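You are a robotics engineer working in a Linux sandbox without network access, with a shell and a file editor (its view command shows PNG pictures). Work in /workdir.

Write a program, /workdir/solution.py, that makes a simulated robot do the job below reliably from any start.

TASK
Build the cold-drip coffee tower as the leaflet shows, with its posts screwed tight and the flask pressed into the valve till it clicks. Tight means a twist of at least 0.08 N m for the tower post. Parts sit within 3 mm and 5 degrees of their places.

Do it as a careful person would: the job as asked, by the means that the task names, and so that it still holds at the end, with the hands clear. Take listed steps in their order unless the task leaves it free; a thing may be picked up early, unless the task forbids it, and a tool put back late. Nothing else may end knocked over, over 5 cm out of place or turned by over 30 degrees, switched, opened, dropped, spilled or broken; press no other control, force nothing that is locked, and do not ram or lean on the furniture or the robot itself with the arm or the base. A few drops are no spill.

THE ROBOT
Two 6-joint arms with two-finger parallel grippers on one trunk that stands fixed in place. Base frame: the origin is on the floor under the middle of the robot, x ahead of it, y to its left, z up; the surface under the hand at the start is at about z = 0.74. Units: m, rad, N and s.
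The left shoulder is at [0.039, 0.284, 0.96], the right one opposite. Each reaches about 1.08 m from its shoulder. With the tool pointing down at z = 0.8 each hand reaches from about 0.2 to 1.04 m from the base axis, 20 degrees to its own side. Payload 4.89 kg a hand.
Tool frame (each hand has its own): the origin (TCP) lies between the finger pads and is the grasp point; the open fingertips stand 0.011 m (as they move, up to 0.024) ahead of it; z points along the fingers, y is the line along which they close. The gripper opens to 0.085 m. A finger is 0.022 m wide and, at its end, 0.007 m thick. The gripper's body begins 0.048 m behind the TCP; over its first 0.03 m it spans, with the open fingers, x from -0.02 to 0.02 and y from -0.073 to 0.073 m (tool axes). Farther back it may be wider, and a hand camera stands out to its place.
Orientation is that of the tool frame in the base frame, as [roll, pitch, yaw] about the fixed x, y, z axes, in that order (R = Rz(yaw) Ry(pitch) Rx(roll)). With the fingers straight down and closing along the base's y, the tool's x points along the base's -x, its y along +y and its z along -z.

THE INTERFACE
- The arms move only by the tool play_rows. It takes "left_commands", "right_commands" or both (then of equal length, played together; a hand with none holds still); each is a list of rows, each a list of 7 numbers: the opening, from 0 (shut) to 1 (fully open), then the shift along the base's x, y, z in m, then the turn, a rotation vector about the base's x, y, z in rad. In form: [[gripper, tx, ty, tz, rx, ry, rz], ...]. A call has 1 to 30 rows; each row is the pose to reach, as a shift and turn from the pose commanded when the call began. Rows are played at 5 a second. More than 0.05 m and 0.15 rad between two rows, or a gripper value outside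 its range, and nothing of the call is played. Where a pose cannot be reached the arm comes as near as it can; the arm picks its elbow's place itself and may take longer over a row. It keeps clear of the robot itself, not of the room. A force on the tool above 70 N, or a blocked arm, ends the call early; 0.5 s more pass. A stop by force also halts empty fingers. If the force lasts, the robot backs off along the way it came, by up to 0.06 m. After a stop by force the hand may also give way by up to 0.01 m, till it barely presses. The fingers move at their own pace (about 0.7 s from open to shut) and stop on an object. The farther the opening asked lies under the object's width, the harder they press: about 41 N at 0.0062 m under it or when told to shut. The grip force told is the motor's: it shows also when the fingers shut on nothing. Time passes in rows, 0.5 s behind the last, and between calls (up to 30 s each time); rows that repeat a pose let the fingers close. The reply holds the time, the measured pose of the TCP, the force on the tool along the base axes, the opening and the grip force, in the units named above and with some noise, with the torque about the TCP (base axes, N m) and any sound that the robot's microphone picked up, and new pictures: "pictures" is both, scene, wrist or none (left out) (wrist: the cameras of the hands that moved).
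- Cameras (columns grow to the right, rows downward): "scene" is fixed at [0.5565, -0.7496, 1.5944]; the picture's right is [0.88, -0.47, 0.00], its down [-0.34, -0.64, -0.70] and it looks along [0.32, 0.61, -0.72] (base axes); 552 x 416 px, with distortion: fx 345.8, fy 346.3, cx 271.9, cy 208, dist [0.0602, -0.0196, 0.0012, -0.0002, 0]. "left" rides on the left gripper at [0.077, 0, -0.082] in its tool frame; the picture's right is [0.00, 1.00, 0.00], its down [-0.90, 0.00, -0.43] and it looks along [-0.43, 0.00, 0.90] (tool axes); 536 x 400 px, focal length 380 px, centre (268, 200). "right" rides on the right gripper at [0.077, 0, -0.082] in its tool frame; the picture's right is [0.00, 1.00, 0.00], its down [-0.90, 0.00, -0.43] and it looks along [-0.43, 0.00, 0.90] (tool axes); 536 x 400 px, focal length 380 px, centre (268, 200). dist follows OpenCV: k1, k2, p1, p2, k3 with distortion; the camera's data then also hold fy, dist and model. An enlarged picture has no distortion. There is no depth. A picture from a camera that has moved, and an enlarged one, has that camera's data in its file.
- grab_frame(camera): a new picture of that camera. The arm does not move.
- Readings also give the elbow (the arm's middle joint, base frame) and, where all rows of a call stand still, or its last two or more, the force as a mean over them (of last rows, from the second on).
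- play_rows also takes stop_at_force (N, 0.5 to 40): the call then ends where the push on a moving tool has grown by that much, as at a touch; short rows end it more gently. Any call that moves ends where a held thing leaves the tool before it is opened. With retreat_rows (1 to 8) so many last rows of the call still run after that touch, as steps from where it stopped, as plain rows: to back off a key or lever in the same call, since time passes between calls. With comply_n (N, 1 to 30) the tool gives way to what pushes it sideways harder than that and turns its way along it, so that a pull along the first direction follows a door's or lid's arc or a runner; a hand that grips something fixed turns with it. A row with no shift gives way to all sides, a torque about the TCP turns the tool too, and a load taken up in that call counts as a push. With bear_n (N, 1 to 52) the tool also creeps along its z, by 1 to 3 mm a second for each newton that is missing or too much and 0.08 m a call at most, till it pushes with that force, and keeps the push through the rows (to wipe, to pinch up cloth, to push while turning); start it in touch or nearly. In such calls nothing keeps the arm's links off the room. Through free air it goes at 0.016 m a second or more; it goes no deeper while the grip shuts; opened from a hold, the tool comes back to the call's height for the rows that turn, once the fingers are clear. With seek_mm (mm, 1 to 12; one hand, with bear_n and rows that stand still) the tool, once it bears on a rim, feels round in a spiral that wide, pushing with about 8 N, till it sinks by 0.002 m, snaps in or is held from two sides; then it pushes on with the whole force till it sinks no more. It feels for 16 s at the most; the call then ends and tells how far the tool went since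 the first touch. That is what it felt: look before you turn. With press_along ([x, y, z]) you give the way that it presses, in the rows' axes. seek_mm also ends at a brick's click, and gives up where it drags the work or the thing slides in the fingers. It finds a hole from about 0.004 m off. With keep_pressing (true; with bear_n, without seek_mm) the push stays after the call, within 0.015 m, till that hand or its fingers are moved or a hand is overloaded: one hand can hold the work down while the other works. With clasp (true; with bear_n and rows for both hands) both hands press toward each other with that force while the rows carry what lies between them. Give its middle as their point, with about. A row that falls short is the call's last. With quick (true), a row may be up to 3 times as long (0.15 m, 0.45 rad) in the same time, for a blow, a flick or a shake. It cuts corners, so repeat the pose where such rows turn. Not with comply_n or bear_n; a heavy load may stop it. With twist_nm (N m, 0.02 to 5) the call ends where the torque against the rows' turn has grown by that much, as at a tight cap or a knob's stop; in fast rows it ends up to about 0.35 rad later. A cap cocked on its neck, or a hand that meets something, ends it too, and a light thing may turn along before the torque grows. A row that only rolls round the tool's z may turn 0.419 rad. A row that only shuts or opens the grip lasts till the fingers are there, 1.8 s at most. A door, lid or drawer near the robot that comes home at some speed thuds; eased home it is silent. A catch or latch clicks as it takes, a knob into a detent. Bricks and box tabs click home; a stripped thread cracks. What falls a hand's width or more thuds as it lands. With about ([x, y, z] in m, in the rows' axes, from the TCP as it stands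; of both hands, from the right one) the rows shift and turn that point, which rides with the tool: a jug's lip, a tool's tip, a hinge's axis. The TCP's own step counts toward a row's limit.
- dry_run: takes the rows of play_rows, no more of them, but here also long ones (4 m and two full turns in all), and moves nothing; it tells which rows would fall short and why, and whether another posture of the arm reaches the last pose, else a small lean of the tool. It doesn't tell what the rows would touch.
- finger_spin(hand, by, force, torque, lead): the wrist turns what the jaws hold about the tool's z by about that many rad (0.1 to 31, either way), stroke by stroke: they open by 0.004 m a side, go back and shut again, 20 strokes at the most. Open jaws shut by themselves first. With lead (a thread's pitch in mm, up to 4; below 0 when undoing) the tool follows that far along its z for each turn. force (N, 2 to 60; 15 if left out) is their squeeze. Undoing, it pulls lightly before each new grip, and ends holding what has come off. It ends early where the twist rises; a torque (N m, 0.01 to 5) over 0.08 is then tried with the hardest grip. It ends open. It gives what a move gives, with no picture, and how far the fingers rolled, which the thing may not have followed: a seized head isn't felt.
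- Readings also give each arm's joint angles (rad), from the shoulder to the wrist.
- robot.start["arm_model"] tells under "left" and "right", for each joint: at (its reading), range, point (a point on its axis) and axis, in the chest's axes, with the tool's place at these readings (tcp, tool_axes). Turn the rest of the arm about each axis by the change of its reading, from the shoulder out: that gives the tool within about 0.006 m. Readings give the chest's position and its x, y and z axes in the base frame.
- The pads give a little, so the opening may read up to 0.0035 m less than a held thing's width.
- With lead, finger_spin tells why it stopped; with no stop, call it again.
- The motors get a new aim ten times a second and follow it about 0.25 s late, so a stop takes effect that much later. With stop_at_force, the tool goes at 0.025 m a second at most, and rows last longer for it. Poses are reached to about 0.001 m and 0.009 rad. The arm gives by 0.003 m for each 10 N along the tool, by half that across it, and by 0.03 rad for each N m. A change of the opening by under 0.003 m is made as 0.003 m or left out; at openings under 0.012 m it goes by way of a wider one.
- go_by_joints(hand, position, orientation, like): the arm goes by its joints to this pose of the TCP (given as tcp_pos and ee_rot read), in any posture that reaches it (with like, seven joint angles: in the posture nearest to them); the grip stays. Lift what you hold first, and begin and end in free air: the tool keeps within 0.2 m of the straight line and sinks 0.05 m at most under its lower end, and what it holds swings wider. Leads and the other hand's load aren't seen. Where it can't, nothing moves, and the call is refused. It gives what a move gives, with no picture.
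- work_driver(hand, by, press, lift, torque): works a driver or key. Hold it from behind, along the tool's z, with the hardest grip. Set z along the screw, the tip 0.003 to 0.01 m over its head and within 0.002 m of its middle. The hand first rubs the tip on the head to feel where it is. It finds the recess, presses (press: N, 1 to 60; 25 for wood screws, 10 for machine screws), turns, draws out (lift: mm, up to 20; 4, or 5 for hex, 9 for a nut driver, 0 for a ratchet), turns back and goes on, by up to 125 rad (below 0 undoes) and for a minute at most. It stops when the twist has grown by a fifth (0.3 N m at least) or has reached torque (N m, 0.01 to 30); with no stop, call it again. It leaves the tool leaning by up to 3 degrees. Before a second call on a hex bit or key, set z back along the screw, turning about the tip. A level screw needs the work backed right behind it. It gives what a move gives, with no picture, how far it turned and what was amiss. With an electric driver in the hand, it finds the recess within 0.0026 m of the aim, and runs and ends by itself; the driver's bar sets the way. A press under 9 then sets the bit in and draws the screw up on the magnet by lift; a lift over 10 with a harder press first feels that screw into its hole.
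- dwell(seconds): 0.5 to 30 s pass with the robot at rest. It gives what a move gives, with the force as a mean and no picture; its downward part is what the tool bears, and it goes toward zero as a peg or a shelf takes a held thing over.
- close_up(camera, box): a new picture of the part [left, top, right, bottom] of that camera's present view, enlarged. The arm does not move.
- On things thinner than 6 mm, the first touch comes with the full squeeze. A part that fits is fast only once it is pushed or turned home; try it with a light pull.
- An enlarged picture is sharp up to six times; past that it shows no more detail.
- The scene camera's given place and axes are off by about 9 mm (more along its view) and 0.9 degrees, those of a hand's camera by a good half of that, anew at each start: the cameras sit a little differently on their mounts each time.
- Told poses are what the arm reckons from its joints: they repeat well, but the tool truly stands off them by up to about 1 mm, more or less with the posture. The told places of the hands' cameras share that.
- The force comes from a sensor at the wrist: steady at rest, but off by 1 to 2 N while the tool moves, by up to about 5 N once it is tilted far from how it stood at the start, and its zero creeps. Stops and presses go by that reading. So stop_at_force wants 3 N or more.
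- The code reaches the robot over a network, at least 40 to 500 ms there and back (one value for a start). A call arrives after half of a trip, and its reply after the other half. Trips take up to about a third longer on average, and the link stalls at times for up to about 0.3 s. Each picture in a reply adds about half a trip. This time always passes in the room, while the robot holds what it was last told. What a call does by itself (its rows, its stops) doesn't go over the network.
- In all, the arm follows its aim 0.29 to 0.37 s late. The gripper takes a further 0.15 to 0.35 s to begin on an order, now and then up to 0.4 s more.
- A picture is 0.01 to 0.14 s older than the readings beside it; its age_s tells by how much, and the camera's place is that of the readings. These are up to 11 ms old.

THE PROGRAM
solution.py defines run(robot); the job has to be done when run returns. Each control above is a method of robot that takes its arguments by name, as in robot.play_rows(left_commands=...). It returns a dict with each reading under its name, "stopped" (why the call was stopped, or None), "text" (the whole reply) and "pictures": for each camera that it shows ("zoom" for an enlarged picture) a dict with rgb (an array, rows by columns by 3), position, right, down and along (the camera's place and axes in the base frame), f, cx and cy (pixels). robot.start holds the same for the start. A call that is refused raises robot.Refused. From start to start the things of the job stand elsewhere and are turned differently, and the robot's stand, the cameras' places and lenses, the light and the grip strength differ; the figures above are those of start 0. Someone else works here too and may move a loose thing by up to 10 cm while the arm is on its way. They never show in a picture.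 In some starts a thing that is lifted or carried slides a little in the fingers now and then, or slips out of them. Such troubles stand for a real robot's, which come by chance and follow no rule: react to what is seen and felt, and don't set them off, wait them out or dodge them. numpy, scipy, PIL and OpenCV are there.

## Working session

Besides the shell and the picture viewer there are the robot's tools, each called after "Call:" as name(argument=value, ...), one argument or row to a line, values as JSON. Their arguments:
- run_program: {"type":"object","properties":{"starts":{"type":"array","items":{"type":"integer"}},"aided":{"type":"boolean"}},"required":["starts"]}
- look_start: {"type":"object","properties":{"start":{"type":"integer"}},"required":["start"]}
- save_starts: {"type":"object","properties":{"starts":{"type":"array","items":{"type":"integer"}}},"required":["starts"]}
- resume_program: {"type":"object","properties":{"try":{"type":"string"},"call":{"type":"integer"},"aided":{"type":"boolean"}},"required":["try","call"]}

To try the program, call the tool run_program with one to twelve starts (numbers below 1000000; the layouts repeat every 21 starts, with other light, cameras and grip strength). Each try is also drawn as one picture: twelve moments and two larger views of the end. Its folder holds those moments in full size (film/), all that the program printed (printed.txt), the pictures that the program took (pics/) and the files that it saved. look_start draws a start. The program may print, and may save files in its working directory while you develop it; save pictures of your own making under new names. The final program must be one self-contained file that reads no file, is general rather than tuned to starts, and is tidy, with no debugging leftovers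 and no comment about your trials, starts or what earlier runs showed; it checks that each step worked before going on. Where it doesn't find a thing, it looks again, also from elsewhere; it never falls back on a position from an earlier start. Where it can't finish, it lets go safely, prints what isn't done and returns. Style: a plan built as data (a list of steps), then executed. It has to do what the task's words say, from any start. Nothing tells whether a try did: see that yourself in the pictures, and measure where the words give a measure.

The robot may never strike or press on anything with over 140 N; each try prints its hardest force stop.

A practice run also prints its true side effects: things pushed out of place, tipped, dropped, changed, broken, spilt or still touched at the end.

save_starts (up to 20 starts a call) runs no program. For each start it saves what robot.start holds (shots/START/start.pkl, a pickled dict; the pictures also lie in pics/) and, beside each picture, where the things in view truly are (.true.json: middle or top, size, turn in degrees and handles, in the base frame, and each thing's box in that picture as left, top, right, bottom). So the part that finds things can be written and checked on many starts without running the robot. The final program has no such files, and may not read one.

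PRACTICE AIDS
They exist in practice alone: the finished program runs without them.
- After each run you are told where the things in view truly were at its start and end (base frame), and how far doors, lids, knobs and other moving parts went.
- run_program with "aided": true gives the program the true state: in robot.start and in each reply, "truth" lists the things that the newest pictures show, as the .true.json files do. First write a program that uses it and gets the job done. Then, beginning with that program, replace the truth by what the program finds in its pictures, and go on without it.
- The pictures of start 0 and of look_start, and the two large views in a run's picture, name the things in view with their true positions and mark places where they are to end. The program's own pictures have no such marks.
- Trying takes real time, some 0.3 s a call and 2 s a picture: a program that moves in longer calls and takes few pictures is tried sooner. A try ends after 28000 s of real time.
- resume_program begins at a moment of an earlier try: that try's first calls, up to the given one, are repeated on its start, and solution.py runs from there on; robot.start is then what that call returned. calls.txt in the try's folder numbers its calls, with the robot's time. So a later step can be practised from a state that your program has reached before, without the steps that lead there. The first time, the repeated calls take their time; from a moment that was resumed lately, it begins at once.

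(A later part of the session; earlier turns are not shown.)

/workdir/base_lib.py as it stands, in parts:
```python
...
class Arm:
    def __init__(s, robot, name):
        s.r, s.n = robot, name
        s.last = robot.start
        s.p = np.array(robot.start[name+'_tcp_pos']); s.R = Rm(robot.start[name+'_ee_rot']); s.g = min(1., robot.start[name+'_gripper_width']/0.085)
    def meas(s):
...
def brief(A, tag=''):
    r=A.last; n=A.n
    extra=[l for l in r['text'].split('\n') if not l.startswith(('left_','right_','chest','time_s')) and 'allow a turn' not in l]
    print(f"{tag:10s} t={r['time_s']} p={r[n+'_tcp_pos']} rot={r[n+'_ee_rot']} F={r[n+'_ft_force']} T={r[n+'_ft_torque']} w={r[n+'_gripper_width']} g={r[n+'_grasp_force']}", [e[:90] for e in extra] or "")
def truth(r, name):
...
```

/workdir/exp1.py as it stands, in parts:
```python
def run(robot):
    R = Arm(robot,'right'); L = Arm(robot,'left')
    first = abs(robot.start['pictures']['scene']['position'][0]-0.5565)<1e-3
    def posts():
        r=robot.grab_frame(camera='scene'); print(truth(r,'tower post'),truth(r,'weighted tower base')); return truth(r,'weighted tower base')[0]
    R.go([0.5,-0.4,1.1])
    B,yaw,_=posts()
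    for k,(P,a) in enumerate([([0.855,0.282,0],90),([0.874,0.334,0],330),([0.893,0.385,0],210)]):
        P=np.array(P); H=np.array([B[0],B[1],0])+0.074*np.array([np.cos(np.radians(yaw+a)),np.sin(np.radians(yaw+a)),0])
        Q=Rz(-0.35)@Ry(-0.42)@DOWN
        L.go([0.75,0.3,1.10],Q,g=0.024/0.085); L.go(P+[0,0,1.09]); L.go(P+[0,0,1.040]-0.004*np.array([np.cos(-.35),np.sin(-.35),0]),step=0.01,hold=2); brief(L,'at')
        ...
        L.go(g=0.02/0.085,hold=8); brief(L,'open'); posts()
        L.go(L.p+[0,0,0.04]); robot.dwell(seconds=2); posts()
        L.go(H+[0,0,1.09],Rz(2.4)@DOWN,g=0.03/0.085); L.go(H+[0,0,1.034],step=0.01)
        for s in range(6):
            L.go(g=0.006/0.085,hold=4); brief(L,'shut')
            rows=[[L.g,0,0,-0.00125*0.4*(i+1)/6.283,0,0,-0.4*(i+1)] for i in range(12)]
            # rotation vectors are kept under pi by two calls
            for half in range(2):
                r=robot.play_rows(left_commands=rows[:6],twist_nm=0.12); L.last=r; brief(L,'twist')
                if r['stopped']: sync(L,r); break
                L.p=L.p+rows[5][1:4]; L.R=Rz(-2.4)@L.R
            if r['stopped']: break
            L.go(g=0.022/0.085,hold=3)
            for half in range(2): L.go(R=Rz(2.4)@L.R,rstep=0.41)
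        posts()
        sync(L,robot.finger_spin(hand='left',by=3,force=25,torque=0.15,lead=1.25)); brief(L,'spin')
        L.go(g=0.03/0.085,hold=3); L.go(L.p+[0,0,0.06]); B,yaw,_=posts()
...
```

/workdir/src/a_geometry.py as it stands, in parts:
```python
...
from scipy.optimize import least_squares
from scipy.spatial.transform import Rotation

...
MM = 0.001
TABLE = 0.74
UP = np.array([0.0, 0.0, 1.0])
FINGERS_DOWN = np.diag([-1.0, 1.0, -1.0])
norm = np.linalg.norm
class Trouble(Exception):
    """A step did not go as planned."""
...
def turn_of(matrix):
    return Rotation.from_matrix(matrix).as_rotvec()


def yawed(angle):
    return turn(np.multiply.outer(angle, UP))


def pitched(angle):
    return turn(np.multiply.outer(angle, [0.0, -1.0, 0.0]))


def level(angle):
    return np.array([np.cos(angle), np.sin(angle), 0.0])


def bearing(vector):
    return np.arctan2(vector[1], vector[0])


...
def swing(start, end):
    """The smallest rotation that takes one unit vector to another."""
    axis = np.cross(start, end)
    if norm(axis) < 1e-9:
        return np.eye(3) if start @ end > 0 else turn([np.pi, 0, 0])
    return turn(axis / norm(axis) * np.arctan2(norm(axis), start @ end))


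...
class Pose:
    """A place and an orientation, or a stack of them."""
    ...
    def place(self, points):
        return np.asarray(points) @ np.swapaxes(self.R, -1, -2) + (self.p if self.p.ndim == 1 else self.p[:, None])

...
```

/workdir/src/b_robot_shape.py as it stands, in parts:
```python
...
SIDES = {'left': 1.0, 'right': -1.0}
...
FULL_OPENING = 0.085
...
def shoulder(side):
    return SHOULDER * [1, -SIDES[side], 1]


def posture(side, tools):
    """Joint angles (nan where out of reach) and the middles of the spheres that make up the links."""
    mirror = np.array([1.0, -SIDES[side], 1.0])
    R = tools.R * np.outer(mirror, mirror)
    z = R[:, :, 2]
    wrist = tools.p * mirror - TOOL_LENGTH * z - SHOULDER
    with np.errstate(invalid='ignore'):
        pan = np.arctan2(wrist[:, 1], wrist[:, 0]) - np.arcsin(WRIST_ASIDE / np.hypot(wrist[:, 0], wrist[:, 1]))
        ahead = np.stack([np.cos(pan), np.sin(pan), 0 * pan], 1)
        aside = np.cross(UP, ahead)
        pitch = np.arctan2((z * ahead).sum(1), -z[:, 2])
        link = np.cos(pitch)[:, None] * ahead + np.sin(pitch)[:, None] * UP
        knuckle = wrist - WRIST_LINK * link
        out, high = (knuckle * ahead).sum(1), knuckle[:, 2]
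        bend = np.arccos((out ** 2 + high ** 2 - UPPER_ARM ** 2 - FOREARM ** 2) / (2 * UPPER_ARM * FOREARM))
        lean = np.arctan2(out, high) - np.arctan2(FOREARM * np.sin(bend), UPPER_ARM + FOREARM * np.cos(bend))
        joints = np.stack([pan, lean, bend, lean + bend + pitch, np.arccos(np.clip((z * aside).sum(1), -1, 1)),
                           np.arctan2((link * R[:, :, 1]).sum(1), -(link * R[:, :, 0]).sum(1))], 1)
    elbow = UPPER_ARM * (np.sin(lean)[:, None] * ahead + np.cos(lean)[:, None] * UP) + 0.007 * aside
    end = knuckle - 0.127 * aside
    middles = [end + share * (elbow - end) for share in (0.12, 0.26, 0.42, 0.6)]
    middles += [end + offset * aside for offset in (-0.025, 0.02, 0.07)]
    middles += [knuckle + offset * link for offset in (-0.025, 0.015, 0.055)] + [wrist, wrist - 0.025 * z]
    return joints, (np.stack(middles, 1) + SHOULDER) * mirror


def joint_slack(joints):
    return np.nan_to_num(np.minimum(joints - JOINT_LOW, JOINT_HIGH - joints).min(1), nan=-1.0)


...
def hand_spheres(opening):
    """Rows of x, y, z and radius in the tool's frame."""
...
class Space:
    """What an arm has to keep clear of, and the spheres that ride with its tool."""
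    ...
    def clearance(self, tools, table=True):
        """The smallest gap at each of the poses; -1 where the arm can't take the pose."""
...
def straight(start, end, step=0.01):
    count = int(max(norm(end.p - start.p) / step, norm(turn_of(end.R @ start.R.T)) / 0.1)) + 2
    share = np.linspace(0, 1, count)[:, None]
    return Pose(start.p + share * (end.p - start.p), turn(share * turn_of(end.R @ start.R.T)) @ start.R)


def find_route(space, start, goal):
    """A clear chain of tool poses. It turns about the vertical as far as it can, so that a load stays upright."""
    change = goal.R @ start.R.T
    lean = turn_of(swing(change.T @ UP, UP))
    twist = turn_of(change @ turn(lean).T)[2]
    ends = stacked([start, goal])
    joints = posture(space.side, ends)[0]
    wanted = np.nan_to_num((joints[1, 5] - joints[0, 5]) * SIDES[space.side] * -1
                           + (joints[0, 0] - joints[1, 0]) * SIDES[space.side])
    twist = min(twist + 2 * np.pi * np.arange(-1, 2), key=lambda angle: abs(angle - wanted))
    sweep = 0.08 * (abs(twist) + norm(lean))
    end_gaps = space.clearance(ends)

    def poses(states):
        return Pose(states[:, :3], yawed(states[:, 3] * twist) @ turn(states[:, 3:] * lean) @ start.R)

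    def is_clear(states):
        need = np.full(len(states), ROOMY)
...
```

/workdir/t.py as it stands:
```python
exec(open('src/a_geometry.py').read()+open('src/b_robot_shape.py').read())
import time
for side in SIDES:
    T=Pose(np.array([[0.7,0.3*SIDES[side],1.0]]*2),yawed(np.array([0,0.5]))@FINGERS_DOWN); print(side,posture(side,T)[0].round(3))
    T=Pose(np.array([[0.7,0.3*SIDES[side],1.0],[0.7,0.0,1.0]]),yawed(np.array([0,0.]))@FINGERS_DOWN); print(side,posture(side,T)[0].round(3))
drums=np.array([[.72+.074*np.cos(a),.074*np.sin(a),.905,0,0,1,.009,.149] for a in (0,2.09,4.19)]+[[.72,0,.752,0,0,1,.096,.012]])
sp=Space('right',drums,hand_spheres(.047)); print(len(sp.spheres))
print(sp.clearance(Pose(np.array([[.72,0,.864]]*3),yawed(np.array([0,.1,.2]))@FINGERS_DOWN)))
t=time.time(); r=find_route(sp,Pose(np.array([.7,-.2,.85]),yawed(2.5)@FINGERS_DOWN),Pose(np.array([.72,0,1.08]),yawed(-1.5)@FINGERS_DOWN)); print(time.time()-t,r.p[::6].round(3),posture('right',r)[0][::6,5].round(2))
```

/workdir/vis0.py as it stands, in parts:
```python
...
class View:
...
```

View /workdir/v/a.png

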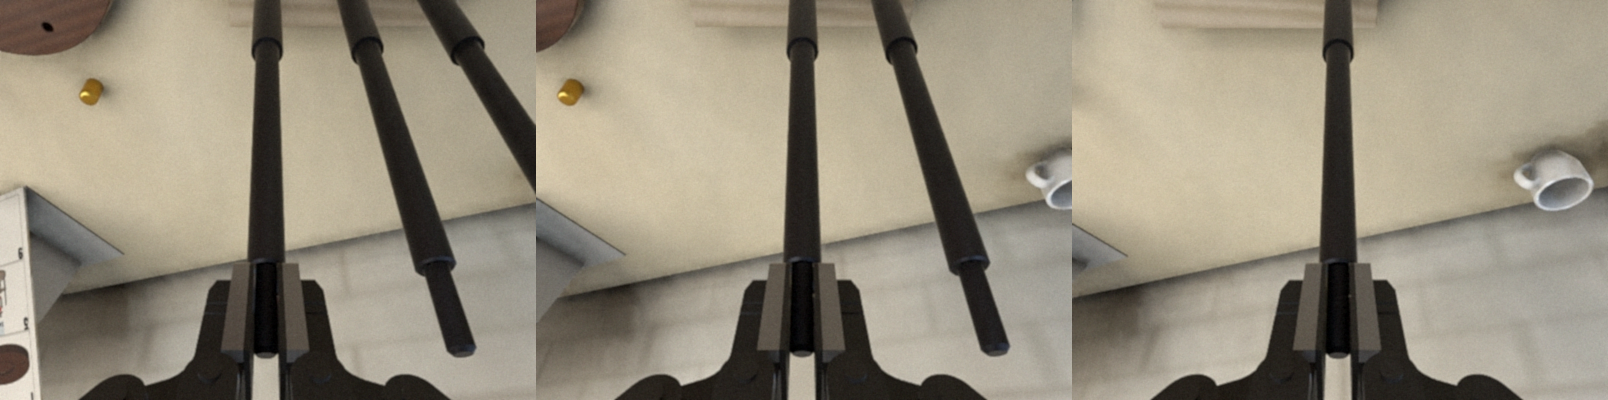

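```bash
cd /workdir && python3 - <<'E'
import re
s=open('src/b_robot_shape.py').read()
old=s[s.index("    wanted = np.nan_to_num("):s.index("    twist = min(twist")]
s=s.replace(old,"    wanted = SIDES[space.side] * np.nan_to_num(np.diff(joints[:, 5] - joints[:, 0])[0])\n")
open('src/b_robot_shape.py','w').write(s)
s=open('src/a_geometry.py').read()
s=s.replace("import Rotation","import Rotation, Slerp")
open('src/a_geometry.py','w').write(s)
E
python3 t.py | tail -22
cat > src/c_parts.py <<'E'
# ---------------------------------------------------------------- the parts (measures in mm, z up from the lowest point)

HOLE_CIRCLE = 74
THIRDS = np.arange(3) * 2 * np.pi / 3


def ring(radius, z, at=(0, 0), count=48):
    angles = np.arange(count) * 2 * np.pi / count
    radius *= 1 + np.pi ** 2 / 3 / count ** 2
    return np.c_[at[0] + radius * np.cos(angles), at[1] + radius * np.sin(angles), np.full(count, z)] * MM


@dataclass
class Solid:
    """A convex piece of a part, or a bore through it. The drum is the cylinder that stands for it as an obstacle."""
    colour: str
    points: np.ndarray
    drum: np.ndarray


def turned(colour, *profile):
    """A convex solid of revolution from pairs of radius and height."""
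    radii, heights = np.array(profile, float).T
    drum = [0, 0, (heights[0] + heights[-1]) / 2 * MM, *UP, radii.max() * MM, (heights[-1] - heights[0]) / 2 * MM]
    return Solid(colour, np.vstack([ring(*pair) for pair in profile]), np.array(drum))


def holder_arm(angle, half_width, height):
    points = np.vstack([ring(half_width, z, (x, 0), 32) for x in (20, HOLE_CIRCLE) for z in (0, height)])
    length = (HOLE_CIRCLE + half_width) * MM
    drum = [*(level(angle) * length / 2 + UP * height / 2 * MM), *level(angle), (half_width + 1) * MM, length / 2]
    return Solid('wood', points @ yawed(angle).T, np.array(drum))


def holder(hub_radius, half_width, height=15):
    return [turned('wood', (hub_radius, 0), (hub_radius, height))] + [holder_arm(a, half_width, height) for a in THIRDS]


def holes(radius, z):
    return [ring(radius, z, HOLE_CIRCLE * level(angle), 16) for angle in THIRDS]


@dataclass
class Kind:
    name: str
    solids: list
    holes: list = ()
    sides: int = 0

    @property
    def height(self):
        return max(solid.points[:, 2].max() for solid in self.solids)

    @property
    def radius(self):
        return max(norm(solid.points[:, :2], axis=1).max() for solid in self.solids)


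BASE = Kind('base', [turned('wood', (96, 0), (96, 23), (95, 24))], holes(4.5, 24), sides=3)
POST = Kind('post', [turned('black', (9, 7.5), (9, 140)), turned('black', (6.5, 140), (6.5, 268)),
                     turned('black', (4, 268), (4, 296), (3, 297))])
CARAFE = Kind('carafe', [turned('glass', (35, 0), (37, 3), (37, 40), (23, 78)), turned('tan', (23, 78), (23, 94)),
                         turned('glass', (23, 94), (23, 100))])
FUNNEL = Kind('funnel', [turned('white', (19, 0), (19, 7)), turned('white', (27, 7), (27, 21), (26, 22))])
LARGE_HOLDER = Kind('large holder', holder(34, 13), holes(7, 15), sides=3)
SMALL_HOLDER = Kind('small holder', holder(28, 13), holes(4.5, 15), sides=3)
CUP = Kind('cup', [turned('glass', (18, 0), (18, 16)), turned('grounds', (25, 18), (25, 72)),
                   turned('glass', (28, 16), (28, 98))])
SPREADER = Kind('spreader', [turned('steel', (24, 0), (24, 3)), turned('steel', (6, 3), (6, 43), (5, 44))])
FINIAL = Kind('finial', [turned('brass', (9, 0), (9, 18), (8.3, 20.5), (6.5, 22.3), (4, 23))])
VALVE = Kind('valve', [turned('brass', (11, 0), (11, 22)), turned('brass', (19, 22), (19, 51), (18, 52))])
FLASK = Kind('flask', [turned('red', (11, 0), (11, 24)),
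                       turned('glass', *[(43 * np.sin(a), 64 - 43 * np.cos(a)) for a in np.linspace(0.3, 2.6, 12)]),
                       turned('tan', (23, 103), (23, 119)), turned('glass', (23, 119), (23, 125))])
LID = Kind('lid', [turned('wood', (19, 0), (19, 8)), turned('wood', (26, 8), (26, 19), (25, 20))])


@dataclass(eq=False)
class Thing:
    kind: Kind
    pose: Pose
    state: str = 'loose'

    def drums(self):
        drums = np.array([solid.drum for solid in self.kind.solids])
        return np.c_[self.pose.place(drums[:, :3]), drums[:, 3:6] @ self.pose.R.T, drums[:, 6:]]
E
cat > src/e_arm.py <<'E'
# ---------------------------------------------------------------- one arm


class Slipped(Trouble):
    """The held part has left the fingers."""


class Arm:
    def __init__(self, robot, side):
        self.robot, self.side = robot, side
        self.mount = np.zeros(6)
        self.load = self.hold = None
        self.read(robot.start)
        self.opening = min(self.width, FULL_OPENING)

    def read(self, reply):
        def reading(name):
            return np.array(reply['%s_%s' % (self.side, name)], float)
        self.reply = reply
        self.pose = Pose(reading('tcp_pos'), Rotation.from_euler('xyz', reading('ee_rot')).as_matrix())
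        self.force, self.width = reading('ft_force'), float(reading('gripper_width'))
        if self.load:
            self.load.pose = self.pose @ self.hold

    def call(self, control, **arguments):
        try:
            self.read(getattr(self.robot, control)(**arguments))
        except self.robot.Refused as refusal:
            raise Trouble('%s was refused: %s' % (control, refusal))
        stop = self.reply['stopped']
        if self.load and stop and 'left the tool' in stop:
            raise Slipped('the %s slipped out of the fingers' % self.load.kind.name)
        return stop

    def rows(self, steps, **options):
        """Plays rows of shift and turn, and tells why they were stopped, if they were."""
        rows = np.c_[np.full(len(steps), self.opening / FULL_OPENING), steps]
        stop = self.call('play_rows', **{self.side + '_commands': rows.tolist()}, **options)
        if any('out of reach' in key for key in self.reply):
            raise Trouble('the %s arm fell short' % self.side)
        return stop

    def play(self, poses, **options):
        """Takes the tool through the poses, one a row."""
        while len(poses.p):
            steps = np.c_[poses.p - self.pose.p, turn_of(poses.R @ self.pose.R.T)][:30]
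            count = np.r_[norm(steps[:, 3:], axis=1) < 2.3, False].argmin()
            stop = self.rows(steps[:count], **options)
            if stop:
                return stop
            poses = poses[count:]
        return None

    def follow(self, path, strides):
        """Runs along a dense path by at most the given stride a row, easing in and out."""
        turns = norm(turn_of(path.R[1:] @ np.swapaxes(path.R[:-1], 1, 2)), axis=1)
        due = np.r_[0, np.cumsum(np.maximum(norm(np.diff(path.p, axis=0), axis=1) / strides, turns / 0.115) + 1e-6)]
        times = np.r_[0, np.linspace(0, due[-1], int(due[-1]) + 2), due[-1]]
        times = np.minimum((times[1:-1] + times[2:]) / 2, due[-1])
        places = np.stack([np.interp(times, due, along) for along in path.p.T], 1)
        stop = self.play(Pose(places, Slerp(due, Rotation.from_matrix(path.R))(times).as_matrix()))
        if stop:
            raise Trouble('the %s arm was stopped: %s' % (self.side, stop))

    def shift(self, goal, stride=0.015):
        self.follow(straight(self.pose, goal), stride)

    def settle(self, goal, within=0.25 * MM):
        for _ in range(3):
            if norm(goal.p - self.pose.p) < within and norm(turn_of(goal.R @ self.pose.R.T)) < 0.0025:
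                return
            self.shift(goal)

    def feel(self, goal, force=5.0, stride=0.005):
        """Goes straight towards the goal till the tool meets that force, and tells whether it did."""
        return bool(self.play(straight(self.pose, goal, stride)[1:], stop_at_force=force))

    def set_opening(self, opening):
        self.opening = float(np.clip(opening, 0, FULL_OPENING))
        self.rows(np.zeros((2, 6)))

    def look(self):
        self.call('grab_frame', camera=self.side)
        return View(self, self.reply['pictures'][self.side])
E
cat > dev.py <<'E'
# ---- development helpers (not part of the final program)
import pickle, time
class View0:
    def __init__(s, arm, pic): s.pic=pic
def keep(name, arm, pic=None, **more):
    pic = pic or arm.reply['pictures'][arm.side]
    pickle.dump(dict(pic=pic, side=arm.side, tcp=arm.pose.p, R=arm.pose.R, width=arm.width, truth=arm.reply.get('truth'), **more), open(name+'.pkl','wb'))
    cv2.imwrite(name+'.png', pic['rgb'][..., ::-1])
KINDS = {'weighted tower base':BASE,'tower post':POST,'glass carafe':CARAFE,'china funnel':FUNNEL,'large cup holder':LARGE_HOLDER,'small cup holder':SMALL_HOLDER,'grounds cup':CUP,'drip spreader':SPREADER,'brass finial':FINIAL,'drip valve':VALVE,'water flask':FLASK,'flask lid':LID}
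def true_things(truth):
    out=[]
    for t in truth:
        k=KINDS.get(t['name'])
        if not k: continue
        c=np.array(t['centre'],float); yaw=np.radians(t['yaw']); R=yawed(yaw+np.pi/2)
        if t['tilt']>2 and k is FLASK and t.get('handles'):
            a=np.array(t['handles'][0])-c; R=swing(UP,a/norm(a))
        p=c-R@UP*k.height/2
        if k in (LARGE_HOLDER,SMALL_HOLDER): p=p-R@[0.0185,0,0]
        if t['tilt']==0 and abs(p[2]-TABLE)<0.001: p[2]=TABLE
        out.append(Thing(k,Pose(p,R)))
    return out
E
python3 - <<'E'
import json,numpy as np
for i in (0,1,2):
  for t in json.load(open(f'/workdir/shots/{i}/pics/000_scene.true.json'))['things']:
    if 'holder' in t['name']: d=np.array(t['handles'][0])-t['centre']; print(t['name'],t['yaw'],np.degrees(np.arctan2(d[1],d[0])).round(),np.linalg.norm(d).round(4))
E
```

```text
left [[-0.022  0.389  1.469  1.858  1.571 -0.022]
 [-0.022  0.389  1.469  1.858  1.571  0.478]]
left [[-0.022  0.389  1.469  1.858  1.571 -0.022]
 [ 0.405  0.673  1.026  1.7    1.571  0.405]]
right [[-0.022  0.389  1.469  1.858  1.571 -0.022]
 [-0.022  0.389  1.469  1.858  1.571 -0.522]]
right [[-0.022  0.389  1.469  1.858  1.571 -0.022]
 [ 0.405  0.673  1.026  1.7    1.571  0.405]]
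49
[0.01073214 0.00694653 0.00150535]
0.1273956298828125 [[ 0.7   -0.2    0.85 ]
 [ 0.676 -0.182  0.896]
 [ 0.651 -0.165  0.942]
 [ 0.633 -0.133  0.985]
 [ 0.627 -0.073  1.02 ]
 [ 0.63  -0.021  1.052]
 [ 0.679 -0.01   1.067]] [-2.37 -1.74 -1.11 -0.47  0.19  0.83  1.41]
large cup holder 14.0 103.0 0.0318
small cup holder -3.0 88.0 0.031
large cup holder -90.0 0.0 0.031
small cup holder -7.0 83.0 0.0313
large cup holder -97.0 -7.0 0.0313
small cup holder 112.0 -158.0 0.0314
```

```bash
cd /workdir && cat > exp2.py <<'E'
View=View0
def travel(arm, goal, drums):
    space=Space(arm.side, drums, hand_spheres(arm.opening))
    path=find_route(space, arm.pose, goal)
    arm.follow(path, np.clip(0.8*space.clearance(path)[1:],0.008,0.04))
def run(robot):
    arms={s:Arm(robot,s) for s in SIDES}
    unknown=np.array([[0.95,y,0.9,0,0,1,0.15,0.15] for y in (0,0.2,0.4,0.55)]+[[0.8,0,0.8,0,0,1,0.9,0.1]])
    park={s:Pose(np.array([0.45,0.55*SIDES[s],1.12]),FINGERS_DOWN) for s in SIDES}
    travel(arms['left'],park['left'],unknown)
    things=None
    for side in ('right','left'):
        arm=arms[side]; s=SIDES[side]; arm.read(robot.dwell(seconds=0.5)); n=0
        def shot(tag):
            nonlocal n
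            arm.look(); pic=arm.reply['pictures'][side]; keep(f'{side}_{n}_{tag}',arm); n+=1
            print(side,tag,arm.reply['time_s'],(arm.pose.R.T@(pic['position']-arm.pose.p)*1000).round(1),(arm.pose.R.T@pic['along']).round(4))
        for goal in [Pose(np.array([0.57,s*0.45,1.14]),FINGERS_DOWN),Pose(np.array([0.57,s*0.13,1.14]),FINGERS_DOWN),
                     Pose(np.array([0.82,s*0.10,1.14]),yawed(-s*0.35)@pitched(0.45)@FINGERS_DOWN@yawed(s*2.6)),
                     Pose(np.array([0.84,s*0.42,1.14]),pitched(0.45)@FINGERS_DOWN@yawed(s*2.6))]:
            try: travel(arm,goal,unknown); shot('survey')
            except Trouble as e: print(e)
        things=true_things(robot.grab_frame(camera='scene')['truth']); pickle.dump(robot.start['truth'],open('truth.pkl','wb'))
        things=true_things(robot.start['truth'])
        drums=np.vstack([t.drums() for t in things]); space=Space(side,drums,hand_spheres(0.085))
        top=[t for t in things if t.kind is BASE][0].pose.p+0.024*UP
        az=bearing(top-shoulder(side))
        for dist in (0.30,0.13):
            for tilt in (0,0.2,0.35,0.5,0.65):
                R=yawed(az)@pitched(tilt)@FINGERS_DOWN@yawed(np.array([-2.0,0,2.0]))
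                P=Pose(top-dist*R[:,:,2],R)
                if (space.clearance(P)>0.015).all() and (joint_slack(posture(side,P)[0])>0.15).all(): break
            else: print('no calibration pose'); continue
            print('tilt',tilt)
            for k in ((0,1,2) if dist>0.2 else (2,1,0)):
                try: travel(arm,P[k],drums); shot('cal')
                except Trouble as e: print(e)
        travel(arm,park[side],drums)
E
cat > build.sh <<'E'
#!/bin/bash
# ./build.sh [extra files]: concatenates the sources into solution.py
cd /workdir; out=solution.py; : > $out
for f in "$@"; do [ -s $out ] && printf '\n\n' >> $out; cat $f >> $out; done
python3 -m py_compile $out
E
chmod +x build.sh; ./build.sh src/a_geometry.py src/b_robot_shape.py src/c_parts.py src/e_arm.py dev.py exp2.py
```

```text
(no output)
```

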